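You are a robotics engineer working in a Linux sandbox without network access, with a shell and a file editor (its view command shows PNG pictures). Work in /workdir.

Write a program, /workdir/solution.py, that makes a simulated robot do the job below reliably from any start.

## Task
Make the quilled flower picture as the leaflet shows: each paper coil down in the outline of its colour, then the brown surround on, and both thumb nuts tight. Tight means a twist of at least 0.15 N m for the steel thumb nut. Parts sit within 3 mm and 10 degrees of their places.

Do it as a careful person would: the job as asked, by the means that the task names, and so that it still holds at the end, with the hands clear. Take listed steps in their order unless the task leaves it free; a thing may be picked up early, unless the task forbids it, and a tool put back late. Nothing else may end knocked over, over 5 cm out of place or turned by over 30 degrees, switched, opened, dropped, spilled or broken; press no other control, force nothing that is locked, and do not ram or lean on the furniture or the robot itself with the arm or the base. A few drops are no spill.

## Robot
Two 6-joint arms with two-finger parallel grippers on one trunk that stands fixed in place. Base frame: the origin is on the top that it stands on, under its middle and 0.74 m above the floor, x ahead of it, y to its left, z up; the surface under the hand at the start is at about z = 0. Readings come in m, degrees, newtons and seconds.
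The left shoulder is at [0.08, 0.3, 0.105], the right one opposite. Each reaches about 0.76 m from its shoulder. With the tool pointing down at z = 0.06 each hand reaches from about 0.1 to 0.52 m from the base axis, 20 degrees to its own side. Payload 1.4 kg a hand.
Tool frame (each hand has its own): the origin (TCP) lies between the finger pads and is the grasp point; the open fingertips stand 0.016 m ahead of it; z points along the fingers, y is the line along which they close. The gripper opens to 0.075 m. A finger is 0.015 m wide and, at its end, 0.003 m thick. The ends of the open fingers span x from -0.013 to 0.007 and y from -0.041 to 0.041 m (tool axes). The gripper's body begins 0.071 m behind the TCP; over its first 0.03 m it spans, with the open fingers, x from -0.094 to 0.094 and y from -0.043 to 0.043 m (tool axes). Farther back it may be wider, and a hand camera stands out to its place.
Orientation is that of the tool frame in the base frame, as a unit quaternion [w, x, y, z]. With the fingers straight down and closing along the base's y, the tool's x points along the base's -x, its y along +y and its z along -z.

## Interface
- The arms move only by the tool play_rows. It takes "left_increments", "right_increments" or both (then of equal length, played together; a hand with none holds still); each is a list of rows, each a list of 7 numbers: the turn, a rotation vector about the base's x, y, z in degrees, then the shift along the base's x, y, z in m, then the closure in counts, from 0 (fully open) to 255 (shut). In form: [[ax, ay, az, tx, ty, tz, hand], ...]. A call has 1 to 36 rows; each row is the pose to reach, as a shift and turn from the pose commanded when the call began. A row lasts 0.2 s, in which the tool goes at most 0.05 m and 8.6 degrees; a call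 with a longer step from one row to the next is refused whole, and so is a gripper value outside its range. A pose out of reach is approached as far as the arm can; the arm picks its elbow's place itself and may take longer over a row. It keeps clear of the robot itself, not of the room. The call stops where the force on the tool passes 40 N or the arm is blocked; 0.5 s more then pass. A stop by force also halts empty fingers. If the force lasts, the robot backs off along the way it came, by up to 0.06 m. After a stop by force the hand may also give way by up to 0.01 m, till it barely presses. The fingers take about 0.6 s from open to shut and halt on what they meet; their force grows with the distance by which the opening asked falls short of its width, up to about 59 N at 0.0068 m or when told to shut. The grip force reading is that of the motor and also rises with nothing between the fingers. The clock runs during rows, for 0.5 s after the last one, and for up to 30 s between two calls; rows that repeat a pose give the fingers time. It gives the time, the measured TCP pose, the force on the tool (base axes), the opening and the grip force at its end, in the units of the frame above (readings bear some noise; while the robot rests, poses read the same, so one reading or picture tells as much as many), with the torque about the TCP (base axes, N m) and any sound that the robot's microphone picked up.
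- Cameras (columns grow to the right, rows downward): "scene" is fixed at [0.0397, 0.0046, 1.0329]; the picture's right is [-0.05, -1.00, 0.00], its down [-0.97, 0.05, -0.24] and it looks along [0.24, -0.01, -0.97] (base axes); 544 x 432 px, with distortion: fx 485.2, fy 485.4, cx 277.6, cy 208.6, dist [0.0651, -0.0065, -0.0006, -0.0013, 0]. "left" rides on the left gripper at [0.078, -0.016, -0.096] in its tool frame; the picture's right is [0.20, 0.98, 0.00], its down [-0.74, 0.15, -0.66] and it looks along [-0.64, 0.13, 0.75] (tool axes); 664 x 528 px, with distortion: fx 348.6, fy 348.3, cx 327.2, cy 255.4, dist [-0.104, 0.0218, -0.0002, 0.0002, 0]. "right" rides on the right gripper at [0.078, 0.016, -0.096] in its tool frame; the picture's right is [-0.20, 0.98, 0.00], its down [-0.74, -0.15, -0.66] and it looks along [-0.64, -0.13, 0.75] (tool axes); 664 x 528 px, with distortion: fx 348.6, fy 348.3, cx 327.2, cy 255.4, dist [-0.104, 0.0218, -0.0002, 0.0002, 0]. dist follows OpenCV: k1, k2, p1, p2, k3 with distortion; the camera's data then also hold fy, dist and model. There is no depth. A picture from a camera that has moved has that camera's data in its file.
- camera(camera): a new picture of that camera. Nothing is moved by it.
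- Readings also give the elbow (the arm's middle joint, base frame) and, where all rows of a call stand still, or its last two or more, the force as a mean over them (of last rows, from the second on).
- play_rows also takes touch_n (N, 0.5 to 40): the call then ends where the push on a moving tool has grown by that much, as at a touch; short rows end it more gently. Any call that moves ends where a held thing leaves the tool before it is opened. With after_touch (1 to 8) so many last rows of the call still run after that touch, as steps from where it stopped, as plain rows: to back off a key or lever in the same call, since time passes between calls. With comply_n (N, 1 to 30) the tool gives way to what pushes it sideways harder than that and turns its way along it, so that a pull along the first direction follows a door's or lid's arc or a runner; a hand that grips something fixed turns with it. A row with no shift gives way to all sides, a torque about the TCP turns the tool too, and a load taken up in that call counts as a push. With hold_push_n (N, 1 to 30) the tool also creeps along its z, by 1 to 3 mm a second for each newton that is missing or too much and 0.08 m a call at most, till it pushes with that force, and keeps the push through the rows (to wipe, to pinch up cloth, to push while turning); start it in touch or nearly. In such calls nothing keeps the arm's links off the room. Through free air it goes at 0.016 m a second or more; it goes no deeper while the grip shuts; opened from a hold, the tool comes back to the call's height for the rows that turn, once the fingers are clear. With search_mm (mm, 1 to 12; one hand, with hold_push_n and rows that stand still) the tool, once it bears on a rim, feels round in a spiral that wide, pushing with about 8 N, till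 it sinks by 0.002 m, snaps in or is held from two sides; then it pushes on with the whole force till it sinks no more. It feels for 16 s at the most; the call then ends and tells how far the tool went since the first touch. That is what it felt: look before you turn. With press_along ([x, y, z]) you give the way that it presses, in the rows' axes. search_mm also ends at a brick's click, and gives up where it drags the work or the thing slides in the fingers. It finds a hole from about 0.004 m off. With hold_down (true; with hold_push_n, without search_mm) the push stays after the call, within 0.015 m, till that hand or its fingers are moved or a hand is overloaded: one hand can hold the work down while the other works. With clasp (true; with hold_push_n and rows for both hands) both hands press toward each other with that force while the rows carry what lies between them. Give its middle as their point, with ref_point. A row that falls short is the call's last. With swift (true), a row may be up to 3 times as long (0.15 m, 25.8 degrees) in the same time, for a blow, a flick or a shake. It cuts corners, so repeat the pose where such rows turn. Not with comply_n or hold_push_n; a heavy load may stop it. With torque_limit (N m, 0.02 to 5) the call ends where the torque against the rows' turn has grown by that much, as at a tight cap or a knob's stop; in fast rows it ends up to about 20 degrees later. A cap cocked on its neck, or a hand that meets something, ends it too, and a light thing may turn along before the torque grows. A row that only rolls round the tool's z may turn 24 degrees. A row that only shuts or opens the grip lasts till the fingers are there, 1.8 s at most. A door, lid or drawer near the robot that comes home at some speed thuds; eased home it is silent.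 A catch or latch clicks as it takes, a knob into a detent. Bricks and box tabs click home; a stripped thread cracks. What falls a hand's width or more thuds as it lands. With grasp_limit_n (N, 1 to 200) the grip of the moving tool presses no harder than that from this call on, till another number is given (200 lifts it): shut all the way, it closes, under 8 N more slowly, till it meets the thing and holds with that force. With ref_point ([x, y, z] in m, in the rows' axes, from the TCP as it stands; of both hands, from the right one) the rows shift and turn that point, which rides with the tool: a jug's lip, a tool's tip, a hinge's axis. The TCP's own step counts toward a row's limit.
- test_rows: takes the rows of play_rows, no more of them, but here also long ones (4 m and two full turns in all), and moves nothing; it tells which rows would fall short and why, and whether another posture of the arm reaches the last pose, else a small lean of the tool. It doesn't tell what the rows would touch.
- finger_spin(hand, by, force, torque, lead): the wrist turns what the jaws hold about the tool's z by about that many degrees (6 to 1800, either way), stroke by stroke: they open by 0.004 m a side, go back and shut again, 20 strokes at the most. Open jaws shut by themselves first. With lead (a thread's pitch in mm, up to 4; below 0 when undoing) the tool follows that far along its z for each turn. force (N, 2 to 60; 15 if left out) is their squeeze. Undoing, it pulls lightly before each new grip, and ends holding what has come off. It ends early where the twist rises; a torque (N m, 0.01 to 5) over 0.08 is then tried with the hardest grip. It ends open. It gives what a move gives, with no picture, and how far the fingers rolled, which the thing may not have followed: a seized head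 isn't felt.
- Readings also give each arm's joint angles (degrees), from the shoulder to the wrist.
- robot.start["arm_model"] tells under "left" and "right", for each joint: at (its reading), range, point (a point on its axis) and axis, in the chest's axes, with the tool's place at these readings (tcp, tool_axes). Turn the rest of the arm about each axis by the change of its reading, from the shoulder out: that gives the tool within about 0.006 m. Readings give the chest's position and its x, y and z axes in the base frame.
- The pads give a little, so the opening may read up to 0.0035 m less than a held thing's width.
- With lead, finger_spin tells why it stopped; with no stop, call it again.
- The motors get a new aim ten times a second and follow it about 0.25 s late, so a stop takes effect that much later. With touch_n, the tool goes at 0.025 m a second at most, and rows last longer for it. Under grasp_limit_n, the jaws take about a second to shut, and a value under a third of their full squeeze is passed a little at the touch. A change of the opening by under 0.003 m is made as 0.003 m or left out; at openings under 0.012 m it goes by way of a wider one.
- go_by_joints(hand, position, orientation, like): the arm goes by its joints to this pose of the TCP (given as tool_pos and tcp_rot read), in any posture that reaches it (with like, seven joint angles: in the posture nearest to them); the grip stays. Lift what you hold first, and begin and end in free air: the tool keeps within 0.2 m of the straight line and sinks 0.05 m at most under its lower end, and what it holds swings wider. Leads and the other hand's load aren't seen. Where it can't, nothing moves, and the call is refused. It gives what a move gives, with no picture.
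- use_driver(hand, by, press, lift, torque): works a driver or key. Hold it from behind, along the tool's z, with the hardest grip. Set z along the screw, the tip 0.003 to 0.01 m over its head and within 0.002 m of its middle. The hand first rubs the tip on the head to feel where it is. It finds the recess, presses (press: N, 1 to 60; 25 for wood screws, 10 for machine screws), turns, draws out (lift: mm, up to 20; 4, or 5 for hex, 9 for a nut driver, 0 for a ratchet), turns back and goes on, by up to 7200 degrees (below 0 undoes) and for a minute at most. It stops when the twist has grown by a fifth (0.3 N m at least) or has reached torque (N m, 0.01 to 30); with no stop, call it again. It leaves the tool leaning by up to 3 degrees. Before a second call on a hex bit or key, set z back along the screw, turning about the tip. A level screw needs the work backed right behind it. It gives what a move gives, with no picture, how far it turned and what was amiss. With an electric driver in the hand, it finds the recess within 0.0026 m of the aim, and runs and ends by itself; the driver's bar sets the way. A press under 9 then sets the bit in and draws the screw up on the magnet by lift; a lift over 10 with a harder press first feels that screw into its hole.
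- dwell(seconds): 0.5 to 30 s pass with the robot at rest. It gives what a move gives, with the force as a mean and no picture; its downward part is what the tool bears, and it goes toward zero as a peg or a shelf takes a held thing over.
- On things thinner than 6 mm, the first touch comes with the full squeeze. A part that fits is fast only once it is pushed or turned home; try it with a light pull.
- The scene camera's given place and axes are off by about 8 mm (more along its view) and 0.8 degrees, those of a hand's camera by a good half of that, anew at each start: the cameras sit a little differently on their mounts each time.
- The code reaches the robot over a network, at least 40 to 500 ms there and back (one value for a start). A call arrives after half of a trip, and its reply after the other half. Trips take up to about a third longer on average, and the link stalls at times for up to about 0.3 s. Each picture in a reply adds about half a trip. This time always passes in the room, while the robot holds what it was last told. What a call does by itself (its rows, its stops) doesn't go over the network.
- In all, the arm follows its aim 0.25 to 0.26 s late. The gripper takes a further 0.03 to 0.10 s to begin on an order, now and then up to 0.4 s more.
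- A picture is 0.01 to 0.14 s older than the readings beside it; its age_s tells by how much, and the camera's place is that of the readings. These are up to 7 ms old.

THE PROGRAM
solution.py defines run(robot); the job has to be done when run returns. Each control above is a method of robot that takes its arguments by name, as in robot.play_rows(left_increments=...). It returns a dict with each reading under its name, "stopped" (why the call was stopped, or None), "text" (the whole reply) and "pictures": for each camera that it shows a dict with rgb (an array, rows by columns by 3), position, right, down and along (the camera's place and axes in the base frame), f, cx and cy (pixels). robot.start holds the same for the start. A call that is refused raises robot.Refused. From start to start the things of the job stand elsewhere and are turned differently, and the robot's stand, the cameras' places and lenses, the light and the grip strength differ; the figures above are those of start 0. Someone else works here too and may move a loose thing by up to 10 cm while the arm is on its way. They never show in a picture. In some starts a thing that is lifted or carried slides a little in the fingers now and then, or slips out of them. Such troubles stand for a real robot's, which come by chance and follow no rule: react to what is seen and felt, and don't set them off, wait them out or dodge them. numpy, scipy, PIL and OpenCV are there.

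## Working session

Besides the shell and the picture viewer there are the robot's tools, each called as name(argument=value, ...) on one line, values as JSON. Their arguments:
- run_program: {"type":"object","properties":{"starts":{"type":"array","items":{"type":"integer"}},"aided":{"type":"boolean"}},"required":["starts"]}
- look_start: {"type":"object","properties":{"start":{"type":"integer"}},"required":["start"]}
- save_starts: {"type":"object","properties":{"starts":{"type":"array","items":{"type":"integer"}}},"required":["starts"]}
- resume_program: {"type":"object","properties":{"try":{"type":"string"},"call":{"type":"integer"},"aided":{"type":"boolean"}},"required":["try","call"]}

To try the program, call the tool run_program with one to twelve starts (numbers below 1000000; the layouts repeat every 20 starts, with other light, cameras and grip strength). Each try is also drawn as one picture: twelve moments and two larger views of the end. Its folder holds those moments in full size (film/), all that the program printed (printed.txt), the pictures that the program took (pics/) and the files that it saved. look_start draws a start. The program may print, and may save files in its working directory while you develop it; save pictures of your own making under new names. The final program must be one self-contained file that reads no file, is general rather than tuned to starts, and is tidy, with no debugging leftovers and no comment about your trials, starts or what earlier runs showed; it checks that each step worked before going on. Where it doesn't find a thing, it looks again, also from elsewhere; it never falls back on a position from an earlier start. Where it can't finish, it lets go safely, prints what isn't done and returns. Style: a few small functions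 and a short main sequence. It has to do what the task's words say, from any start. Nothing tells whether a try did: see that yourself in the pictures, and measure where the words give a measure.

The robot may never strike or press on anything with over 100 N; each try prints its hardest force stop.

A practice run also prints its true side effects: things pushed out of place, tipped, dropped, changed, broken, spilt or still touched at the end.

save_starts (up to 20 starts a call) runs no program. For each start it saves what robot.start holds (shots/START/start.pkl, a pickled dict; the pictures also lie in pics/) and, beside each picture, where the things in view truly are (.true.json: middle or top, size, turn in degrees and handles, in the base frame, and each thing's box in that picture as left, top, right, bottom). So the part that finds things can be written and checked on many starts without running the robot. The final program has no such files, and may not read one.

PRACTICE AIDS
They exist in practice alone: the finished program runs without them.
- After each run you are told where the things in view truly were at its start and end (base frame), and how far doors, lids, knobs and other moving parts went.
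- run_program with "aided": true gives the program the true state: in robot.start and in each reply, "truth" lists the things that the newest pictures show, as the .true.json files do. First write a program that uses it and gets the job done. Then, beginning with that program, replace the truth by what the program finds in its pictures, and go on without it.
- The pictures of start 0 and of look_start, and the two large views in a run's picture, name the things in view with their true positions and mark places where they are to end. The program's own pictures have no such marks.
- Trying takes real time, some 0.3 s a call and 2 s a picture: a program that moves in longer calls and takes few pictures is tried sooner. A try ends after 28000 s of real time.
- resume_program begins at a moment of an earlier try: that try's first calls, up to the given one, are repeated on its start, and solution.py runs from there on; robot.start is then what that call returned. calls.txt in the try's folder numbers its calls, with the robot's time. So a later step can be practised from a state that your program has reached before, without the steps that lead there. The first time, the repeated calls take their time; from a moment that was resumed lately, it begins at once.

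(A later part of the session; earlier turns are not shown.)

```bash
cd /workdir; ls; wc -l src/*.py; cat src/a_geometry.py src/b_vision.py
```

```text
__pycache__
base.py
build.sh
dbg.py
dev.py
ds.py
e1.py
e2.py
e3.py
e4.py
e5.py
ed.py
exp1.py
good.pkl
kin.py
mk.sh
mont.py
names.py
old_explore.py
pics
poses.pkl
quill.py
replay.py
runs
shots
show.py
solution.py
src
src_v1
src_v2
src_v3
src_v4
src_v5
start0
sur
sur.py
t1.py
t10.py
t11.py
t12.py
t13.py
t14.py
t15.py
t16.py
t17.py
t18.py
t19.py
t2.py
t20.py
t21.py
t22.py
t23.py
t24.py
t25.py
t26.py
t27.py
t28.py
t29.py
t3.py
t30.py
t31.py
t32.py
t33.py
t34.py
t35.py
t36.py
t37.py
t38.py
t39.py
t4.py
t40.py
t41.py
t42.py
t43.py
t44.py
t45.py
t46.py
t47.py
t48.py
t49.py
t5.py
t50.py
t51.py
t52.py
t53.py
t54.py
t55.py
t56.py
t57.py
t58.py
t59.py
t6.py
t60.py
t61.py
t62.py
t63.py
t64.py
t7.py
t8.py
t9.py
tr.py
v
vis.py
  264 src/a_geometry.py
  211 src/b_vision.py
  288 src/c_arm.py
  181 src/d_things.py
  287 src/e_bench.py
  154 src/f_plan.py
  361 src/g_acts.py
 1746 total
"""Makes the quilled flower picture: ten coils, the surround, two thumb nuts.

Lengths are in mm and angles in degrees. Poses are 4x4 matrices, often stacks of them. The world
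frame lies on the table under the middle of the picture panel, with x away from the robot and z up.
The arms read their own place poorly, so every hand picture is matched to the board's grid and the
flower's outlines, and a Kalman filter learns from that where each hand truly is.
"""
from collections import Counter, namedtuple
from functools import cached_property

import cv2
import numpy as np
from numpy.linalg import inv, norm
from scipy.spatial.transform import Rotation

X, Y, Z = AXES = np.eye(3)
COMPASS = np.column_stack([f(np.arange(20) * np.pi / 10) for f in (np.cos, np.sin)])


# ---------------------------------------------------------------- poses

def pose(place=(0, 0, 0), turn=(0, 0, 0)):
    """Poses from places and rotation vectors."""
    place, turn = np.broadcast_arrays(np.asarray(place, float), np.asarray(turn, float))
    T = np.zeros(place.shape[:-1] + (4, 4))
    T[..., :3, :3] = Rotation.from_rotvec(np.radians(turn.reshape(-1, 3))).as_matrix().reshape(place.shape + (3,))
    T[..., :3, 3] = place
    T[..., 3, 3] = 1
    return T


def about(axis, angle):
    return pose(turn=np.multiply.outer(angle, axis))


def frame(place, x, y, z):
    T = pose(place)
    T[:3, :3] = Rotation.from_matrix(np.column_stack([x, y, z])).as_matrix()
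    return T


def nudge(T, twist):
    """T shifted by twist[:3] and turned about its own origin by twist[3:], both in world axes."""
    twist = np.asarray(twist, float)
    moved = pose(turn=twist[..., 3:]) @ T
    moved[..., :3, 3] = T[..., :3, 3] + twist[..., :3]
    return moved


def gap(T, U):
    """The twist that takes T to U."""
    R = U[..., :3, :3] @ np.swapaxes(T[..., :3, :3], -1, -2)
    turn = Rotation.from_matrix(R.reshape(-1, 3, 3)).as_rotvec(degrees=True)
    return np.concatenate([U[..., :3, 3] - T[..., :3, 3], turn.reshape(R.shape[:-1])], -1)


def carried(T, points):
    return points @ np.swapaxes(T[..., :3, :3], -1, -2) + T[..., None, :3, 3]


def raised(T, height):
    return pose(np.multiply.outer(height, Z)) @ T


def near(T, U, shift, turn):
    twist = gap(T, U)
    return (norm(twist[..., :3], axis=-1) < shift) & (norm(twist[..., 3:], axis=-1) < turn)


def apart(T, U):
    """The level distance between two poses."""
    return norm((T - U)[:2, 3])


def unit(v):
    return v / (norm(v, axis=-1, keepdims=True) + 1e-12)


def slant(T, direction=Z):
    """The angle between the z axis of T and a direction."""
    return np.degrees(np.arccos(np.clip(T[..., :3, 2] @ direction, -1, 1)))


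def yaw_of(T):
    return np.degrees(np.arctan2(T[1, 0], T[0, 0]))


def lattice(*axes):
    return np.stack(np.meshgrid(*axes, indexing="ij"), -1).reshape(-1, len(axes)).astype(float)


def rectangle(x0, x1, y0, y1):
    return np.array([(x0, y0), (x1, y0), (x1, y1), (x0, y1)], float)


def at_height(points, z):
    return np.column_stack([points, np.full(len(points), float(z))])


def closed(polygon):
    return np.vstack([polygon, polygon[:1]])


# ---------------------------------------------------------------- the things of the job

STEP, BRIGHT_LINE, DARK_LINE = (-1, 0, 1), (-.5, 1, -.5), (.5, -1, .5)
HARDEST = 200


def edge(curve, kind, spacing, side=None, flank=0.1):
    """Marks along a curve: a point, one a little ahead, one to the (brighter) side, and the kind."""
    curve = np.asarray(curve, float)
    run = np.r_[0, np.cumsum(norm(np.diff(curve, axis=0), axis=1))]
    count = max(1, round(run[-1] / spacing))
    stops = (np.arange(count) + .5) * run[-1] / count
    here, ahead = (np.column_stack([np.interp(stops + d, run, c) for c in curve.T]) for d in (0, .2))
    across = unit(np.cross(Z, ahead - here)) if side is None else np.asarray(side)
    return np.stack([here, ahead, here + flank * across, np.tile(kind, (count, 1))], 1)


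def dark_disc(centre, radius, z, spacing=.5):
    return edge(closed(at_height(centre + radius * COMPASS[::-1], z)), STEP, spacing)


class Shape:
    """A prism along z whose outline may be pointed at its -x and +x ends; a coil unless said otherwise."""
    handle = np.zeros(3)    # the point that comes between the jaws
    force = 8               # the grip, in N
    floor = 9.5             # how far over its underside the fingertips stay
    depth = 7               # how far it sinks into its place
    slack = 3.2             # how far it may stay off its aim without having caught on something
    clear = .55             # the score with which its face counts as seen

    def __init__(self, length, width, height, points=(.5, .5), turns=0, phase=0, inset=.47):
        self.length, self.width, self.height, self.points = length, width, height, points
        self.turns, self.phase, self.inset = turns, phase, inset
        self.round = length == width
        self.belly = length / 2 * (points[0] - points[1]) / sum(points)
        self.twists = np.arange(0, 360, 30 if self.round else 180 if points[0] == points[1] else 360)
        ring = self.outline(np.arange(24) * np.pi / 12)
        self.corners = np.vstack([at_height(ring, -height / 2), at_height(ring, height / 2)])
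        self.parts = [self.corners]
        self.feet = self.corners[:24]

    def outline(self, t, inset=0.0):
        a, b = self.points
        bulge = ((1 + np.cos(t)) * (a + b) / (2 * a)) ** a * ((1 - np.cos(t)) * (a + b) / (2 * b)) ** b
        return np.column_stack([(self.length / 2 - inset) * np.cos(t),
                                (self.width / 2 - inset) * np.sign(np.sin(t)) * bulge])

    def rim(self, offset):
        """The 14-sided wall that stands round a coil on the panel."""
        corners = self.outline(np.arange(14) * np.pi / 7)
        normals = unit(np.roll(corners, -1, 0) - corners)[:, ::-1] * (1, -1)
        mitres = unit(normals + np.roll(normals, 1, 0))
        return corners + offset * mitres / (mitres * normals).sum(1, keepdims=True)

    def face(self, side):
        """Marks along the spiral of the upper (1) or lower (-1) face."""
        t = np.linspace(.6, self.turns - .4, 400)
        spiral = self.outline(self.phase + 2 * np.pi * t, self.inset) * (.06 + .94 * t / self.turns)[:, None]
        return edge(at_height(spiral, side * self.height / 2), BRIGHT_LINE, self.width / 20, flank=.9)


class Nut(Shape):
    force, floor, depth, clear = HARDEST, 4, 6, .62

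    def __init__(self, diameter, height):
        super().__init__(diameter, diameter, height)
        self.feet = at_height(3 * COMPASS, -height / 2)

    def face(self, side):
        """Marks round the hole and round the face, for a picture of edge strength."""
        return np.vstack([edge(at_height(closed(radius * COMPASS), side * self.height / 2), BRIGHT_LINE, spacing, flank=1)
                          for radius, spacing in ((3.2, .6), (12, 1.2))])


BOARD_TOP, BATTEN_TOP, PANEL_TOP, RIM_TOP, SURROUND_TOP, STUD_TOP = 16, 24, 28, 35, 40, 52
BOARD, PANEL = rectangle(-120, 210, -400, 400), rectangle(-105, 105, -115, 115)
WINDOW = rectangle(-89, 89, -90, 90)
STUDS = np.array([(0, 103.), (0, -103.)])


class Surround:
    """The brown frame; it is held by a side bar, across the first of its two holes."""
    feet = at_height(STUDS, -6)
    handle, force, width, round, slack, clear = at_height(STUDS, 0)[0], HARDEST, 25, False, 5.5, .5
    parts = [np.vstack([at_height(rectangle(*bar), z) for z in (-6, 6)]) for bar in
             ((-105, -89, -115, 115), (89, 105, -115, 115), (-105, 105, -115, -90), (-105, 105, 90, 115))]
    corners = at_height(np.vstack([lattice((-97, 97), np.arange(-108, 109, 6)),
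                                   lattice(np.r_[-94:-9:6, 10:95:6], (-103, 103))]), -6)


CENTRE = Shape(24, 24, 17, turns=4)
PETAL = Shape(40, 24, 17, (.835, .477), turns=4, phase=np.pi, inset=.85)
LEAF = Shape(46, 18, 17, (.58, .58), turns=3, inset=.4)
BUD = Shape(18, 18, 17, turns=3)
NUT, SURROUND = Nut(24.4, 14), Surround()
SHAPES = dict(yellow=CENTRE, orange=PETAL, red=PETAL, blue=PETAL, purple=PETAL, pink=PETAL,
              green=LEAF, teal=BUD, steel=NUT, brown=SURROUND)


class Place:
    """Where a part belongs on the panel."""

    def __init__(self, colour, x, y, yaw=0.0, out=0.0, foot=PANEL_TOP):
        self.colour, self.shape = colour, SHAPES[colour]
        self.pose = pose((x, y, foot + self.shape.height / 2), yaw * Z) @ pose(out * X)


FLOWER = [Place("yellow", 20, 0, 90),
          Place("orange", 20, 0, -72, 41.5), Place("red", 20, 0, 0, 41.5), Place("blue", 20, 0, 72, 41.5),
          Place("purple", 20, 0, 144, 41.5), Place("pink", 20, 0, -144, 41.5),
          Place("green", -61.5, -31.06, -70), Place("green", -61.5, 31.06, 70),
          Place("teal", -24.3, -66.1, 90), Place("teal", -24.3, 66.1, 90)]
NUTS = [Place("steel", *stud, foot=STUD_TOP - NUT.depth) for stud in STUDS]
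HOME, RACK = pose((0, 0, (PANEL_TOP + SURROUND_TOP) / 2)), pose((0, 265, BATTEN_TOP + 6))
STEMS = [((5, 0), (-85.5, 0)), ((-45, 0), (-28, 55)), ((-45, 0), (-28, -55))]


def rim_of(place, offset, z):
    return at_height(carried(place.pose, at_height(place.shape.rim(offset), 0))[:, :2], z)


GRID = [((x, -385), (x, 385)) for x in range(-105, 196, 50)] + [((-105, y), (195, y)) for y in range(-375, 376, 50)]
GRID_MARKS = np.vstack([edge(at_height(np.array(line) - .4, BOARD_TOP), BRIGHT_LINE, 6.25, flank=.8) for line in GRID])
PANEL_MARKS = np.vstack([edge(closed(at_height(PANEL, PANEL_TOP)), STEP, 5)]
                        + [edge(at_height(np.array(line), PANEL_TOP), DARK_LINE, 4, flank=2) for line in STEMS]
                        + [edge(closed(rim_of(place, 3, RIM_TOP)), STEP, 3.5) for place in FLOWER])


# ---------------------------------------------------------------- the hand

TIP = 15.7
FINGER = ((0, 2.9), (6, 3.8), (12, 4.8), (20, 6.3), (30, 9), (40, 18), (55, 31), (72, 35))


def finger(side, opening):
    """Points on a finger in the tool frame; FINGER gives its thickness by the height over its tip."""
    return np.array([(x, side * (opening / 2 + y), TIP - h) for h, thick in FINGER for y in (0, thick)
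                     for x in np.linspace(-6 - .77 * min(h, 60), 6.1 - .6 * max(y - 9, 0), 3 + h // 12)])


def finger_marks(opening):
    """The finger edges that the hand's camera sees against the background."""
    marks, h = [], np.linspace(1, 30, 8)
    for s in (1, -1):
        y = s * opening / 2
        outer = np.column_stack([6.1 + 0 * h, y + s * (2.84 + .139 * h + .0015 * h * h), TIP - h])
        marks += [edge(outer, STEP, 2, s * Y), edge([(-6.8, y, TIP - 1), (-29.1, y, TIP - 30)], STEP, 2.5, -s * Y),
                  edge([(4.5, y, TIP), (-4.5, y, TIP)], STEP, 1.8, -s * Y),
                  edge([(6.1, y + s * .8, TIP), (6.1, y + s * 2, TIP)], STEP, .4, Z)]
    return np.vstack(marks)


PALM = lattice(np.linspace(-94, 14, 5), np.linspace(-62, 62, 6), (-50, -95))
WRIST = lattice((-80, -44, -8), (-36, 0, 36), (-140, -200))
LENS = lattice((45, 76, 106), (-30, 0, 30), (-88, -126))


def hand(opening):
    return np.vstack([finger(1, opening), finger(-1, opening), PALM, WRIST, LENS])


# ---------------------------------------------------------------- pictures

HUES = dict(red=(340, 369, .6), pink=(8, 45, .16), purple=(41, 100, .35), blue=(110, 162, .3), teal=(162, 205, .35),
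            green=(205, 260, .35), yellow=(260, 303, .68), orange=(300, 340, .66))
BOARD_CHROMA, SURROUND_REDNESS = np.array([.2, -.16]), .27


def sample(image, pixels):
    if not pixels.size:
        return np.zeros(pixels.shape[:-1] + image.shape[2:])
    flat = np.ascontiguousarray(pixels, np.float32).reshape(-1, pixels.shape[-2], 2)
    found = cv2.remap(image, flat, None, cv2.INTER_LINEAR, borderMode=cv2.BORDER_REPLICATE)
    return found.reshape(pixels.shape[:-1] + image.shape[2:])


def disc(diameter):
    return cv2.getStructuringElement(cv2.MORPH_ELLIPSE, (int(diameter) | 1,) * 2)


class View:
    """A picture, its camera's pose, and a mask of what the hand hides in it."""

    def __init__(self, picture, tint=(0, 0)):
        self.rgb = np.asarray(picture["rgb"], np.float32)
        self.log = np.log(self.rgb + 20)
        self.grey = np.log(self.rgb.mean(2) + 10)
        self.pose = frame(1000 * np.array(picture["position"]), picture["right"], picture["down"], picture["along"])
        self.focal = np.array([picture["f"], picture.get("fy", picture["f"])])
        self.middle = np.array([picture["cx"], picture["cy"]])
        self.distortion = np.array(picture.get("dist", np.zeros(5)), float)
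        self.hidden = np.zeros(self.grey.shape, np.uint8)
        soft = np.log(cv2.GaussianBlur(self.rgb, (0, 0), .7) + 8)
        self.tint = np.asarray(tint, np.float32)
        self.chroma = soft[..., ::2] - soft[..., 1:2] - self.tint

    @cached_property
    def redness(self):
        excess = self.rgb[..., 0] + 8 - np.exp(SURROUND_REDNESS + self.tint[0]) * (self.rgb[..., 1] + 8)
        return cv2.GaussianBlur(excess, (0, 0), 1) / 50

    @cached_property
    def edges(self):
        slopes = np.concatenate([cv2.Sobel(self.log, -1, 1, 0), cv2.Sobel(self.log, -1, 0, 1)], -1)
        return np.log(norm(slopes, axis=-1) + .25)

    @cached_property
    def vividness(self):
        """The strength of each pixel's colour, allowing for glare."""
        return (norm(self.chroma, axis=-1) * np.interp(self.grey, (4.5, 5.2), (1, 1.25))).astype(np.float32)

    def project(self, points, camera=None):
        local = carried(inv(self.pose if camera is None else camera), points)
        flat = np.clip(local[..., :2] / np.maximum(local[..., 2:], 1), -4, 4)
        k1, k2, p1, p2, k3 = self.distortion
        r2 = np.minimum((flat * flat).sum(-1, keepdims=True), 2.5)
        bent = flat * (1 + r2 * (k1 + r2 * (k2 + r2 * k3)) + 2 * (flat * (p2, p1)).sum(-1, keepdims=True))
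        return (bent + r2 * (p2, p1)) * self.focal + self.middle

    def rays(self, pixels):
        flat = cv2.undistortPoints(((np.asarray(pixels, float) - self.middle) / self.focal).reshape(-1, 1, 2),
                                   np.eye(3), self.distortion)
        return at_height(flat[:, 0], 1) @ self.pose[:3, :3].T

    def on_level(self, pixels, z):
        rays = self.rays(pixels)
        return self.pose[:3, 3] + rays * ((z - self.pose[2, 3]) / np.minimum(rays[:, 2], -1e-3))[:, None]

    def scale(self, point):
        """Pixels per mm at a point."""
        return self.focal[0] / max((point - self.pose[:3, 3]) @ self.pose[:3, 2], 40)

    def sees(self, points, border=5):
        pixels = self.project(points)
        inside = ((pixels > border) & (pixels < np.array(self.grey.shape[::-1]) - border)).all(-1)
        return inside & (sample(self.hidden, pixels) == 0)

    def cover(self, mask, points, margin):
        """Paints the convex hull of the points into a mask."""
        hull = cv2.convexHull(np.round(self.project(points)).astype(np.int32))
        cv2.fillConvexPoly(mask, hull, 1)
        cv2.polylines(mask, [hull], True, 1, max(1, int(2 * margin)))

    def coloured(self, colour, enough=1.0):
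        """A mask of a colour; HUES gives its range of hue and its least strength."""
        low, high, least = np.minimum(HUES[colour], (np.inf, np.inf, enough))
        hue = cv2.phase(*cv2.split(self.chroma), angleInDegrees=True)
        strong = self.vividness > least + np.interp(self.grey, (3.4, 4.5), (.3, 0))
        return (((hue - low) % 360 < high - low) & strong & (self.hidden == 0)).astype(np.uint8)


def blobs(mask, thinnest):
    """The pixels of each patch of a mask, without specks and lines."""
    mask = cv2.morphologyEx(mask, cv2.MORPH_CLOSE, disc(thinnest))
    count, labels = cv2.connectedComponents(cv2.morphologyEx(mask, cv2.MORPH_OPEN, disc(thinnest)))
    return [np.argwhere(labels == i)[:, ::-1] for i in range(1, count)]


# ---------------------------------------------------------------- fitting models to pictures

def spread(shift, turn):
    return np.diag(np.r_[np.broadcast_to(shift, 3), np.broadcast_to(turn, 3)].astype(float))


def settle(misses, start, doubt, guess=None, rounds=6, soft=2.0):
    """Robust Gauss-Newton on poses near their starts; doubt is a root of the prior covariance.

    Gives the poses, their steps from the start in units of doubt, those steps' covariance and the cost."""
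    step = np.zeros(start.shape[:-2] + (6,)) if guess is None else guess
    probes = np.vstack([np.zeros(6), .01 * np.eye(6)])
    for _ in range(rounds):
        miss = misses(nudge(start[..., None, :, :], (step[..., None, :] + probes) @ np.swapaxes(doubt, -1, -2)))
        slope = (miss[..., 1:, :] - miss[..., :1, :]) / .01
        weighted = slope / (1 + (miss[..., :1, :] / soft) ** 2)
        covariance = inv(weighted @ np.swapaxes(slope, -1, -2) + np.eye(6))
        step = step - (covariance @ (weighted @ miss[..., 0, :, None] + step[..., None]))[..., 0]
    best = nudge(start, (doubt @ step[..., None])[..., 0])
    cost = soft ** 2 * np.log1p((misses(best) / soft) ** 2).sum(-1) + (step ** 2).sum(-1)
    return best, step, covariance, cost


def profiles(image, pixels, kinds, reach):
    """How well each mark matches the picture at a row of offsets across it."""
    normal = unit(pixels[1] - pixels[0])[:, ::-1] * (-1, 1)
    flank = ((pixels[2] - pixels[0]) * normal).sum(1)
    normal *= np.where(flank < 0, -1, 1)[:, None]
    offsets = np.arange(-2 * round(reach), 2 * round(reach) + 1) / 2
    across = offsets + np.multiply.outer([-1, 0, 1], np.abs(flank) + 1)[..., None]
    values = sample(image, pixels[0][:, None] + across[..., None] * normal[:, None])
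    match = (values * kinds.T[..., None]).sum(0)
    return normal, offsets, match, match - np.abs(kinds[:, 1:2] * (values[0] - values[2])) / 2


def best_shift(normal, offsets, strength):
    """The picture shift under which most marks find their like."""
    ticks = np.arange(-offsets[-1], offsets[-1] + .1, max(1, offsets[-1] / 14))
    shifts = lattice(ticks, ticks)
    shifts = shifts[norm(shifts, axis=1) <= offsets[-1]]
    table = cv2.GaussianBlur(np.clip(strength, 0, .4), (0, 1), 1 + offsets[-1] / 6)
    columns = np.round(2 * (shifts @ normal.T + offsets[-1])).astype(int)
    return shifts[table[np.arange(len(normal)), columns].sum(1).argmax()]


Fit = namedtuple("Fit", "pose covariance found score")


def track(image, project, marks, start, doubt, reach, window=3):
    """Fits a pose so that project(pose, points) lays the marks onto the picture's edges and lines."""
    best, step, rows = start, None, np.arange(len(marks))
    for stage, span in enumerate((reach + window, window, 3, 2)):
        pixels = np.stack([project(best, marks[:, i]) for i in range(3)])
        normal, offsets, match, strength = profiles(image, pixels, marks[:, 3], span)
        expected = normal @ best_shift(normal, offsets, strength) if stage == 0 else np.zeros(len(marks))
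        near = np.abs(offsets - expected[:, None]) <= min(window, span)
        peak = np.clip(np.where(near, match, -9).argmax(1), 1, len(offsets) - 2)
        before, top, after = (match[rows, peak + i] for i in (-1, 0, 1))
        offset = offsets[peak] + np.clip((after - before) / (4 * (2 * top - before - after) + 1e-6), -.5, .5)
        found = (strength[rows, peak] > .07) & (top >= np.maximum(before, after))
        weight = found / (.3 * np.sqrt(max(1, found.sum() / 80)) * (2.5, 1.5, 1, 1)[stage])
        aim = pixels[0] + offset[:, None] * normal
        best, step, covariance, _ = settle(lambda T: ((project(T, marks[:, 0]) - aim) * normal).sum(-1) * weight,
                                           start, doubt, step, 3, weight.max() * (2.5, 1, .6, .5)[stage] + 1e-6)
    pixels = np.stack([project(best, marks[:, i]) for i in range(3)])
    found &= np.abs(((pixels[0] - aim) * normal).sum(-1)) < .8
    match = profiles(image, pixels, marks[:, 3], 0)[2]
    return Fit(best, doubt @ covariance @ doubt.T, found, np.tanh(match / .25).mean())


def track_thing(view, marks, start, doubt, reach, image=None, window=2):
    """Fits the pose of a thing by those of its marks that are in sight."""
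    seen = view.sees(carried(start, marks[:, 0]))
    if seen.sum() < 25:
        return Fit(start, doubt @ doubt.T, np.zeros(1, bool), 0.0)
    return track(view.grey if image is None else image, lambda T, points: view.project(carried(T, points)),
                 marks[seen], start, doubt, reach * view.scale(start[:3, 3]), window)


def track_face(view, shape, start, doubt, reach):
    """Fits the face that is in sight; a spiral also matches a turn off, so several reaches are tried."""
    side = np.sign(start[:3, 2] @ (view.pose[:3, 3] - start[:3, 3]))
    image = view.edges if shape is NUT else view.grey
    return best_fit(track_thing(view, shape.face(side), start, doubt, share * reach, image) for share in (0, .4, 1))


def best_fit(fits):
    return max(fits, key=lambda fit: fit.score)


def find_flower(view):
    """The camera's pose in the world from the flower's coloured patches, or None."""
    patches = []
    for colour in HUES:
        for blob in blobs(view.coloured(colour, .45), 4 * view.scale(np.zeros(3)) + 1):
            spot = view.on_level(blob.mean(0), RIM_TOP)[0]
            if 60 < len(blob) / view.scale(spot) ** 2 < 1100:
                patches += [(spot[:2] - place.pose[:2, 3], place.pose[:3, 3] - 5 * Z, blob.mean(0))
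                            for place in FLOWER if place.colour == colour]
    if not patches:
        return None
    origins, places, pixels = map(np.array, zip(*patches))
    agree = max(norm(origins[:, None] - origins, axis=2) < 20, key=sum)
    if agree.sum() < 6:
        return None
    start = pose(-np.r_[np.median(origins[agree], 0), 0]) @ view.pose
    noise = view.scale(np.r_[origins[agree][0], PANEL_TOP])

    def misses(T):
        return (view.project(places[agree], T) - pixels[agree]).reshape(T.shape[:-2] + (-1,)) / noise

    return settle(misses, start, spread(25, 4))[0]
```

```bash
cd /workdir; cat src/c_arm.py src/d_things.py
```

```text
# ---------------------------------------------------------------- what stands in the way

class Ground:
    """A height map of the bench."""
    CELL, CORNER = 2, np.array([-600, -950])

    def __init__(self):
        self.map = np.zeros((600, 950), np.float32)

    def add(self, points, top, margin=0):
        cells = np.round((np.asarray(points)[:, :2] - self.CORNER) / self.CELL).astype(np.int32)
        hull = cv2.convexHull(np.ascontiguousarray(cells[:, ::-1]))
        mask = cv2.fillConvexPoly(np.zeros(self.map.shape, np.uint8), hull, 1)
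        if margin:
            cv2.polylines(mask, [hull], True, 1, round(2 * margin / self.CELL))
        np.maximum(self.map, top, out=self.map, where=mask > 0)

    def height(self, points):
        cells = np.round((points[..., :2] - self.CORNER) / self.CELL).astype(int)
        return self.map[cells[..., 0].clip(0, self.map.shape[0] - 1), cells[..., 1].clip(0, self.map.shape[1] - 1)]

    def clearance(self, T, points):
        points = carried(T, points)
        return (points[..., 2] - self.height(points)).min(-1)

    def hides(self, points, eye):
        rays = eye - points
        over = points + np.multiply.outer([1.5, 4, 7, 11, 16, 22, 30], rays / np.maximum(rays[:, 2:], 1))
        return (self.height(over) > over[..., 2]).any(0)

    def hit(self, view, pixel, above):
        """Where a pixel's ray first comes within a height of the ground."""
        ray = view.rays(pixel)[0]
        heights = np.arange(min(300, view.pose[2, 3] - 20), -1, -1.)
        points = view.pose[:3, 3] + np.outer((heights - view.pose[2, 3]) / min(ray[2], -.05), ray)
        return points[np.argmax(heights <= self.height(points) + above)]


def in_sight(marks, view, ground, distance):
    eye = view.pose[:3, 3]
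    marks = marks[view.sees(marks[:, 0]) & (norm(marks[:, 0] - eye, axis=1) < distance)]
    return marks[~ground.hides(marks[:, 0], eye)]


# ---------------------------------------------------------------- the arms

UPPER_ARM, FOREARM, ELBOW_BEND = 264, 252.3, 13.76
CHAIN = (((0, 0, 0), 2, 0), ((20, 0, 0), 1, 0), ((0, 0, UPPER_ARM), 1, -ELBOW_BEND), ((0, 0, FOREARM), 1, ELBOW_BEND),
         ((0, 0, 73.7), 0, -90), ((0, 0, 0), 2, 0))
FLANGE = pose((44, 0, 166.7))
LOWEST, HIGHEST = np.array([(-110, -52, 25, -88, 2, -118), (110, 118, 156, 88, 178, 118)])
DOWN = about(Y, 180)
FULL_OPENING, SHUT, CRUISE = 75, 255, 76


class Setback(Exception):
    """A step did not go as planned; the job goes on from what is seen then."""


class Lost(Exception):
    """The board is no longer where it was measured."""


def links(root, joints):
    chain = [np.broadcast_to(root, joints.shape[:-1] + (4, 4))]
    for i, (offset, axis, zero) in enumerate(CHAIN):
        chain.append(chain[-1] @ pose(offset, np.multiply.outer(joints[..., i] + zero, AXES[axis])))
    return chain + [chain[-1] @ FLANGE]


def joints_for(tool):
    """The joint angles for tool poses in the arm's own frame, and their least room to a limit."""
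    wrist = tool @ inv(FLANGE)
    swing = np.arctan2(wrist[..., 1, 3], wrist[..., 0, 3])
    M = about(Z, -np.degrees(swing)) @ wrist
    pitch = np.arctan2(M[..., 0, 2], M[..., 2, 2]) % (2 * np.pi)
    out, up = M[..., 0, 3] - 20 - 73.7 * np.sin(pitch), M[..., 2, 3] - 73.7 * np.cos(pitch)
    bend = np.arccos(np.clip((out ** 2 + up ** 2 - UPPER_ARM ** 2 - FOREARM ** 2) / (2 * UPPER_ARM * FOREARM), -1, 1))
    lean = np.arctan2(out, up) - np.arctan2(FOREARM * np.sin(bend), UPPER_ARM + FOREARM * np.cos(bend))
    joints = np.degrees(np.stack([swing, lean, bend, pitch - lean - bend, np.arccos(np.clip(M[..., 1, 2], -1, 1)),
                                  np.arctan2(M[..., 1, 0], M[..., 1, 1])], -1)) + (0, 0, ELBOW_BEND, -ELBOW_BEND, 0, 0)
    return joints, np.minimum(joints - LOWEST, HIGHEST - joints).min(-1)


class Arm:
    """An arm with its camera, and a filter for the gap between its readings and its true pose.

    The filter holds a twist of each link, each joint's sag and backlash, and a passing error of the tool."""
    LINK_DOUBT = [(20, 20, 8, .7, .7, 1.5)] + [np.r_[2, 2, 2, .3 + 2.7 * AXES[axis]] for _, axis, _ in CHAIN]
    PASSING = np.array([.6, .6, .6, .15, .15, .15])

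    def __init__(self, robot, side, base):
        self.robot, self.side, self.base = robot, side, base
        self.outward = 1 if side == "left" else -1
        self.root, self.neighbour = (base @ pose((60, y * self.outward, 105)) for y in (300, -300))
        self.state = np.zeros(60)
        self.covariance = np.diag(np.r_[np.ravel(self.LINK_DOUBT), [.57] * 6, [.17] * 6, self.PASSING] ** 2)
        self.joints, self.backlash = None, np.zeros(6)
        self.closure, self.tint, self.parked, self.load = 0, np.zeros(2), False, None
        self.trim, self.dead_ends = np.zeros(6), []
        self.take_readings(robot.start)
        self.mount = inv(self.read) @ base @ View(robot.start["pictures"][side]).pose
        self.mount_covariance = spread(4.5, .35) ** 2

    def take_readings(self, reply):
        w, x, y, z = reply[self.side + "_tcp_rot"]
        turn = Rotation.from_quat([x, y, z, w]).as_rotvec(degrees=True)
        self.aim = self.read = self.base @ pose(1000 * np.array(reply[self.side + "_tool_pos"]), turn)
        self.opening = 1000 * reply[self.side + "_grip_width"]
        joints = np.delete(reply[self.side + "_joint angles"], 2)
        if self.side == "left":
            joints = joints * (-1, 1, 1, 1, -1, -1) + (0, 0, 0, 0, 180, 0)
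        if self.joints is not None:
            self.backlash = np.clip(self.backlash + (joints - self.joints) / .2, -1, 1)
            self.forget(.15 + norm(joints - self.joints) / 25)
        self.joints, self.reply = joints, reply

    def forget(self, amount):
        keep = np.r_[np.ones(54), np.full(6, np.exp(-amount))]
        self.state *= keep
        self.covariance *= np.outer(keep, keep)
        self.covariance[54:, 54:] += np.diag((1 - keep[-1] ** 2) * self.PASSING ** 2)

    def effects(self, joints):
        """How each entry of the filter's state twists the tool."""
        *chain, tool = links(self.root, joints)
        twists = np.zeros(joints.shape[:-1] + (7, 6, 6))
        for i, link in enumerate(chain):
            twists[..., i, :3, :3] = twists[..., i, 3:, 3:] = link[..., :3, :3]
            twists[..., i, :3, 3:] = np.radians(np.cross(link[..., :3, :3], (tool - link)[..., :3, 3:], axis=-2))
        jacobian = np.stack([twists[..., i + 1, :, 3 + axis] for i, (_, axis, _) in enumerate(CHAIN)], -1)
        masses = ((1.2, chain[2], chain[3], 2), (1, chain[3], chain[4], 3), (.5, chain[5], chain[5], 4),
                  (.9, chain[6], tool, 6))
        torque = np.stack([sum(-.0098 * kg * np.cross(jacobian[..., 3:, j], ((a + b) / 2 - chain[j + 1])[..., :3, 3])[..., 2]
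                               for kg, a, b, link in masses if link > j) for j in range(6)], -1)
        return np.concatenate([*np.moveaxis(twists, -3, 0), jacobian * torque[..., None, :], jacobian * self.backlash,
                               np.broadcast_to(np.eye(6), jacobian.shape)], -1)

    @property
    def tool(self):
        return nudge(self.read, self.effects(self.joints) @ self.state)

    def solve(self, tool):
        """The readings and joint angles that truly give these tool poses, and the room to the limits."""
        read = tool
        for _ in range(3):
            joints = joints_for(inv(self.root) @ read)[0]
            read = nudge(tool, -self.effects(joints) @ self.state)
        return (read,) + joints_for(inv(self.root) @ read)

    # ---- looking

    def picture(self):
        view = View(self.robot.camera(camera=self.side)["pictures"][self.side], self.tint)
        self.place_camera(view)
        return view

    def place_camera(self, view):
        view.pose, view.hidden[:] = self.mount, 0
        for points in finger(1, self.opening), finger(-1, self.opening):
            for part in points[points[:, 2] >= TIP - 30], points[points[:, 2] <= TIP - 30]:
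                view.cover(view.hidden, part, 2.5)
        view.cover(view.hidden, lattice((-3, -90), (-55, 55), (-61, -95)), 2)
        view.pose = self.tool @ self.mount

    def measure_mount(self, view):
        """Finds where the camera truly sits on the hand, from the fingers' outline."""
        best = best_fit(track(view.log[..., 0], lambda T, points: view.project(points, T), finger_marks(self.opening),
                              self.mount @ pose(depth * Z), np.linalg.cholesky(self.mount_covariance), 40)
                        for depth in np.arange(-2, 3) * np.sqrt(self.mount_covariance[2, 2]))
        if best.found.mean() < .6:
            return False
        self.mount, self.mount_covariance = best.pose, best.covariance + spread(.3, .02) ** 2
        self.place_camera(view)
        return True

    def locate_camera(self, view, landmarks, ground, start=None):
        """Matches the landmarks in a picture and teaches the filter; tells whether that worked."""
        tool, effects = self.tool, self.effects(self.joints)
        expected = effects @ self.covariance @ effects.T
        fit = Fit(tool if start is None else start, expected, np.zeros(1, bool), 0)
        for reach in np.clip(8 + 5 * np.sqrt(np.trace(expected[:3, :3])), 12, 40), 12, 12:
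            view.pose = fit.pose @ self.mount
            marks = in_sight(landmarks, view, ground, 450)
            if len(marks) < 40 or fit.found.mean() > .7:
                break
            fit = track(view.log[..., 2], lambda T, points: view.project(points, T @ self.mount), marks, fit.pose,
                        np.linalg.cholesky(expected), reach, 5)
        worked = fit.found.sum() > 30 and fit.found.mean() > .45
        if worked:
            gain = self.covariance @ effects.T @ inv(expected)
            self.state += gain @ gap(tool, fit.pose)
            self.covariance -= gain @ (expected - fit.covariance) @ gain.T
        view.pose = self.tool @ self.mount
        return worked

    # ---- moving

    def play(self, reads, **options):
        """Plays rows toward these readings; False where a torque limit ended them."""
        twists, axes = gap(self.aim, np.array(reads)), self.base[:3, :3]
        rows = np.column_stack([twists[:, 3:] @ axes, twists[:, :3] @ axes / 1000, np.full(len(reads), self.closure)])
        try:
            reply = self.robot.play_rows(**{self.side + "_increments": rows.tolist()}, **options)
        except self.robot.Refused as refusal:
            raise Setback(f"a move was refused: {refusal}") from None
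        self.take_readings(reply)
        stopped = reply["stopped"] or "out of reach" * ("out of reach" in reply["text"])
        if stopped:
            self.trim = np.zeros(6)
            if "torque" in stopped:
                return False
            raise Setback(f"the {self.side} arm stopped: {stopped}")
        self.aim = reads[-1]
        return True

    def follow(self, path, pace):
        """Goes through tool poses in straight legs of at most pace mm a row; an end not reached is noted."""
        rows, self.parked = [self.aim], False
        for read, step in zip(self.solve(np.array(path))[0], np.broadcast_to(pace, len(path))):
            twist = gap(rows[-1], read)
            count = int(max(norm(twist[:3]) / step, norm(twist[3:]) / 7.5)) + 1
            rows.extend(nudge(rows[-1], np.outer(np.arange(1, count + 1) / count, twist)))
        self.dead_ends.append(path[-1])
        for part in np.array_split(np.array(rows[1:] + rows[-1:]), (len(rows) + 22) // 23):
            self.play(part)
        self.dead_ends.pop()

    def adjust_trim(self):
        """Shifts all later commands by a part of what the free tool has stayed off the last one."""
        short = gap(self.aim, self.read)
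        change = .35 * short / max(1, norm(short[:3]) / 3)
        if norm((self.trim + change)[:3]) < 5:
            self.aim, self.trim = nudge(self.aim, change), self.trim + change

    def glide(self, tool, pace=8):
        """A straight move through free air."""
        self.follow([tool], pace)
        self.adjust_trim()

    def press(self, tool):
        """A slow straight move that may end in touch."""
        self.follow([tool], 4)

    def lifted(self, tools):
        """The poses raised to cruising height, leaning outward as far as the reach demands."""
        tools = raised(tools, np.maximum(0, CRUISE - (tools @ pose(TIP * Z))[:, 2, 3]))
        axes = unit(np.cross((tools - self.root)[:, :3, 3], Z))
        options = nudge(tools, np.multiply.outer(np.arange(0, 31, 3), np.hstack([0 * axes, axes])))
        return options[np.minimum(self.solve(options)[2], 2).argmax(0), np.arange(len(tools))]

    def rise(self):
        self.glide(self.lifted(self.tool[None])[0])

    def route(self, stations):
        """Tool poses along straight lines between joint angles."""
        joints = np.vstack([np.linspace(a, b, int(np.abs(b - a).sum() / 14) + 2)[1:]
                            for a, b in zip(stations, stations[1:])])
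        return self.lifted(nudge(links(self.root, joints)[-1], self.effects(joints) @ self.state))

    def travel(self, tool, ground, opening=None):
        """Rises, crosses at cruising height, drawn in if something is in the way, and comes down."""
        if opening is not None:
            self.set_opening(opening)
        ends = self.lifted(np.array([self.tool, tool]))
        first, last = self.solve(ends)[1]
        tucked = [np.array([end[0], 0, 95, 78, 90, end[5]]) for end in (first, last)]
        routes = [self.route([first, *via, last]) for via in ([], tucked[:1], tucked[1:], tucked)]
        points = hand(max(self.opening, opening or 0))
        route = max(routes, key=lambda tools: min(ground.clearance(tools, points).min(), 0))
        self.follow([ends[0], *route, tool], [12] + [35] * len(route) + [12])
        self.adjust_trim()

    def set_opening(self, opening):
        """Sets the opening for the next move."""
        self.closure = SHUT * (1 - min(opening / FULL_OPENING, 1))

    def open_to(self, opening):
        self.set_opening(opening)
        self.play([self.aim] * 2)

    def grip(self, force, width):
        self.closure = SHUT
        self.play([self.aim] * 3, grasp_limit_n=force)
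        if not width - 7 < self.opening < width + 4:
            raise Setback("the part isn't properly between the fingers")


# ---------------------------------------------------------------- finding the parts

class Thing:
    """A part; rough until a hand has seen it close. While it is carried, held is its pose in the tool."""

    def __init__(self, colour, T, rough=True):
        self.colour, self.shape, self.pose, self.rough, self.held = colour, SHAPES[colour], T, rough, None

    @property
    def corners(self):
        return carried(self.pose, self.shape.corners)

    @property
    def upright(self):
        return slant(self.pose) < 50


FLIP = about(X, 180)
LEANS = pose(turn=at_height(np.vstack([12 * COMPASS[::4], 25 * COMPASS[::2]]), 0))


def resting(shape, T, level):
    """The poses lowered until the shape stands on a level."""
    return raised(T, level - carried(T, shape.corners)[..., 2].min(-1))


def fit_outline(view, shape, blob, unknown, ground):
    """Distinct resting poses whose silhouettes fit a blob, each with its misfit and doubt, the best first."""
    extent = (blob @ COMPASS.T).max(0) + .3
    may_go_on = sample(cv2.dilate(unknown, disc(7)), blob[(blob @ COMPASS.T).argmax(0)]) > 0
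    middle = (blob.min(0) + blob.max(0)) / 2
    spot = ground.hit(view, middle, shape.height / 2)
    noise = .4 + .25 * view.scale(spot)

    def misses(T):
        over = (view.project(carried(T, shape.corners)) @ COMPASS.T).max(-2) - extent
        return over * np.where(over > 0, np.where(may_go_on, .15, .6), 1) / noise

    yaws = about(Z, np.arange(0, 360, 30))
    turns = np.vstack([yaws[:1 if shape.round else 12], yaws @ about(X, 90) @ about(Z, 2 * shape.belly)])
    levels = np.unique(ground.height(spot + at_height(lattice((-14, 0, 14), (-14, 0, 14)), 0)))
    starts = np.vstack([resting(shape, pose(view.on_level(middle, level + 10)[0]) @ turns, level) for level in levels])
    options = []
    for penalty, sink, lean in ((0, .3, .7), (30, 4, 20))[:len(levels)]:
        poses, _, _, costs = settle(misses, starts, spread((8, 8, sink), (lean, lean, 20)), rounds=7, soft=3)
        sunk = ground.clearance(poses, .6 * shape.corners) - .2 * shape.height
        costs += penalty + np.minimum((sunk / (2 + sink)) ** 2, 30)
        for _ in range(3):
            best = poses[costs.argmin()]
            options.append((costs.min(), best, spread((1, 1, sink), (lean / 2, lean / 2, 3))))
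            costs[norm(carried(poses, shape.corners)[:, :, None] - carried(best, shape.corners), axis=3)
                  .min(2).max(1) < 2.5] = np.inf
    return sorted((option for option in options if option[0] < np.inf), key=lambda option: option[0])


def fit_spiral(view, shape, T, doubt, reach):
    """Fits a coil's face both ways up, as given and flipped; the way its spiral runs tells which is right."""
    starts = T @ about(Z, shape.twists[::2 if shape.round else 1])
    return [best_fit(track_face(view, shape, start @ flip, doubt, reach) for start in starts) for flip in (np.eye(4), FLIP)]


def fit_coil(view, shape, blob, unknown, ground, top=Z):
    """A blob's best pose and its misfit; where the spiral doesn't tell, the upper face is the one nearer to top."""
    options, judged = fit_outline(view, shape, blob, unknown, ground), []
    for cost, T, doubt in options:
        T = T if T[:3, 2] @ top > 0 else T @ FLIP
        if view.scale(T[:3, 3]) > 1 and cost < options[0][0] + 100:
            facing = np.clip((abs(T[:3, 2] @ unit(view.pose[:3, 3] - T[:3, 3])) - .2) / .3, 0, 1)
            given, flipped = fit_spiral(view, shape, T, doubt, 2.5)
            fit = flipped if flipped.score > max(given.score + .1, .3) else given
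            cost -= 250 * facing * (fit.score - .3)
            T = fit.pose if fit.score > .3 else T
        judged.append((cost, T))
    return min(judged, key=lambda option: option[0])


def nut_faces(view, ground, centre, radius):
    """Places near a centre where a grey disc with a black hole lies, the clearest first."""
    xs, ys = (np.arange(-r - 12, r + 12, 1.5) + c for c, r in zip(centre[:2], np.broadcast_to(radius, 2)))
    points = at_height(lattice(xs, ys), centre[2]).reshape(len(xs), len(ys), 3)
    pixels = view.project(points)
    grey, tinge = sample(view.grey, pixels), norm(sample(view.chroma, pixels), axis=-1)
    ring = np.round(5.2 * COMPASS[::2]).astype(int)
    greys, tinges = (np.array([np.roll(image, step, (0, 1)) for step in ring]) for image in (grey, tinge))
    score = (np.minimum(np.sort(greys, 0)[1] - cv2.blur(grey, (2, 2)), .7) - 2 * greys.std(0)
             - 2 * np.maximum(tinges.mean(0) - .15, 0) - 2 * np.maximum(np.median(grey) - .35 - greys.mean(0), 0))
    score = cv2.GaussianBlur(score, (0, 0), .6) - .02 * grey + .1
    peaks = (score == cv2.dilate(score, disc(15))) & (score > .25) & view.sees(points)
    return [ground.hit(view, pixels[i, j], NUT.height) - NUT.height / 2 * Z
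            for i, j in sorted(np.argwhere(peaks), key=lambda peak: -score[tuple(peak)])]


def fit_nut(view, ground, was):
    """The pose of a nut that lies flat or leans about where it was, or None."""
    spots = sorted(nut_faces(view, ground, was[:3, 3] + 7 * Z, 25), key=lambda spot: norm(spot - was[:3, 3]))
    for start in pose(spots + [was[:3, 3]]):
        fit = track_face(view, NUT, start, spread((3, 3, 0), 0), 8)
        if fit.score < .8:
            leaning = best_fit(track_face(view, NUT, start @ lean, spread(3, (10, 10, 0)), 8) for lean in LEANS)
            fit = best_fit([fit, leaning]) if slant(leaning.pose) > 8 else fit
        if fit.score > NUT.clear:
            return fit.pose
    return None


def fit_again(view, shape, T, ground):
    """Refits a face near a pose; what lies about flat on the ground is taken to lie just so."""
    flat = pose(T[:3, 3], yaw_of(T) * Z)
    height = ground.clearance(flat, .7 * shape.corners) - .15 * shape.height
    if slant(T) < 7 and abs(height) < 3.5:
        return track_face(view, shape, raised(flat, -height), spread((2, 2, 0), (0, 0, 4)), 5)
    return track_face(view, shape, T, spread((2, 2, .7), (1, 1, 4)), 5)


def fit_place(view, shape, home):
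    """The pose of a nut on its stud or a coil in its outline, or None; and whether it sits as it should."""
    if shape is NUT:
        fit = best_fit(track_face(view, NUT, raised(home, -sunk), spread((.3, .3, 2), 0), 2) for sunk in (0, 3, 6))
        return (fit.pose, True) if fit.score > NUT.clear else (None, False)
    askew = np.vstack([resting(shape, home @ LEANS, PANEL_TOP), raised(home, [shape.depth])])
    for starts in home[None], askew, home[None] @ FLIP:
        starts = (starts[:, None] @ about(Z, shape.twists[::2 if shape.round else 1])).reshape(-1, 4, 4)
        fit = best_fit(track_face(view, shape, start, spread(3, (6, 6, 15)), 5) for start in starts)
        if fit.score > shape.clear:
            face, due = (carried(T, shape.height / 2 * Z[None]) for T in (fit.pose, home))
            aside = norm(view.on_level(view.project(face), due[0, 2]) - due)
            return fit.pose, slant(fit.pose) < 6.5 and aside < 2.2 and fit.pose[2, 3] < home[2, 3] + 4.5
    return None, False


def track_surround(view, start, doubt, reach, from_y=-np.inf):
    """Fits the surround's silhouette, which is redder than all that lies round it."""
    eye, marks = (inv(start) @ view.pose)[:2, 3], []
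    for polygon in PANEL, WINDOW[::-1]:
        for a, b in zip(polygon, np.roll(polygon, -1, 0)):
            wall_shows = np.linalg.det([b - a, eye - a]) < 0
            marks += [edge(at_height([a, b], -6 if wall_shows else 6), STEP, 3, flank=.5)] * int(min(a[1], b[1]) > from_y)
    return track_thing(view, np.vstack(marks), start, doubt, reach, view.redness, 3)


def fit_surround(view, ground, was):
    """The surround's pose, or None; where it lies about flat on what is under it, it is taken to lie just so."""
    doubt, shifts = spread(4, 1.5), pose(lattice((-7, 0, 7), (-7, 0, 7), [0]))
    fit = best_fit(track_surround(view, start, doubt, 5) for start in shifts @ was)
    if fit.found.mean() < .55:
        turns = pose(turn=lattice(*[np.arange(-7.5, 8, 2.5)] * 2, [0])) @ about(Z, yaw_of(was))
        starts = (pose(lattice(was[0, 3:], was[1, 3:], np.arange(22, 60, 6)))[:, None] @ turns).reshape(-1, 4, 4)
        starts = starts[np.abs(ground.clearance(starts, SURROUND.corners) - 10) < 15]
        fit = best_fit([fit] + [track_surround(view, start, doubt, 12) for start in starts])
    fit = track_surround(view, fit.pose, doubt, 2)
    flat = pose(fit.pose[:3, 3], yaw_of(fit.pose) * Z)
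    height = ground.clearance(flat, SURROUND.corners)
    if abs(height) < 3.5 and slant(fit.pose) < 2.5:
        fit = track_surround(view, raised(flat, -height), spread((1, 1, 0), (0, 0, .5)), 2)
    note("surround", fit.found.mean(), fit.score, gap(np.eye(4), fit.pose))
    return fit.pose if fit.found.mean() > .4 else None


def fit_bar(view, was):
    """Fits the surround from close by: its place by the first hole, its turn by that hole's bar."""
    hole = track_thing(view, dark_disc(STUDS[0], 3.8, 6), was, spread((1.5, .7, 0), 0), 5)
    start, doubt = hole.pose if hole.score > .7 else was, np.zeros((6, 6))
    doubt[:, 5] = np.r_[start[:3, :3] @ np.radians(np.cross(SURROUND.handle, Z)), start[:3, 2]] / 2
    fit = track_surround(view, start, doubt, 3, from_y=0)
    note("  bar", hole.score, fit.found.mean(), gap(was, start)[:2], gap(was, fit.pose)[3:].round(2).tolist())
    return fit._replace(score=max(hole.score, fit.found.mean()))


def find_surround(view):
    """The surround's pose from a picture of the whole bench, or None."""
    cells = at_height(lattice(np.arange(-320, 320, 4), np.arange(-560, 560, 4)), 30).reshape(160, -1, 3)
    redness = sample(view.chroma, view.project(cells))[..., 0] - SURROUND_REDNESS
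    redness = (np.where(redness < .25, redness.clip(-.06, .06), -.06) * view.sees(cells)).astype(np.float32)
    yaws, matches = np.arange(-90, 90, 3), []
    for turn in about(Z, yaws):
        local = np.abs(at_height(lattice(*[np.arange(-172, 173, 4)] * 2), 0) @ turn[:3, :2]).reshape(87, 87, 2)
        wood, band = ((local < PANEL[2] + wide).all(2) & (local > WINDOW[2] - wide).any(2) for wide in (0, 12))
        matches.append(cv2.filter2D(redness, -1, wood / wood.sum() - (band & ~wood) / (band & ~wood).sum()))
    k, i, j = np.unravel_index(np.argmax(matches), np.shape(matches))
    fit = track_surround(view, pose(cells[i, j], yaws[k] * Z), spread((4, 4, 1), (.3, .3, 2)), 5)
    return fit.pose if matches[k][i, j] > .03 and fit.found.mean() > .3 else None
```

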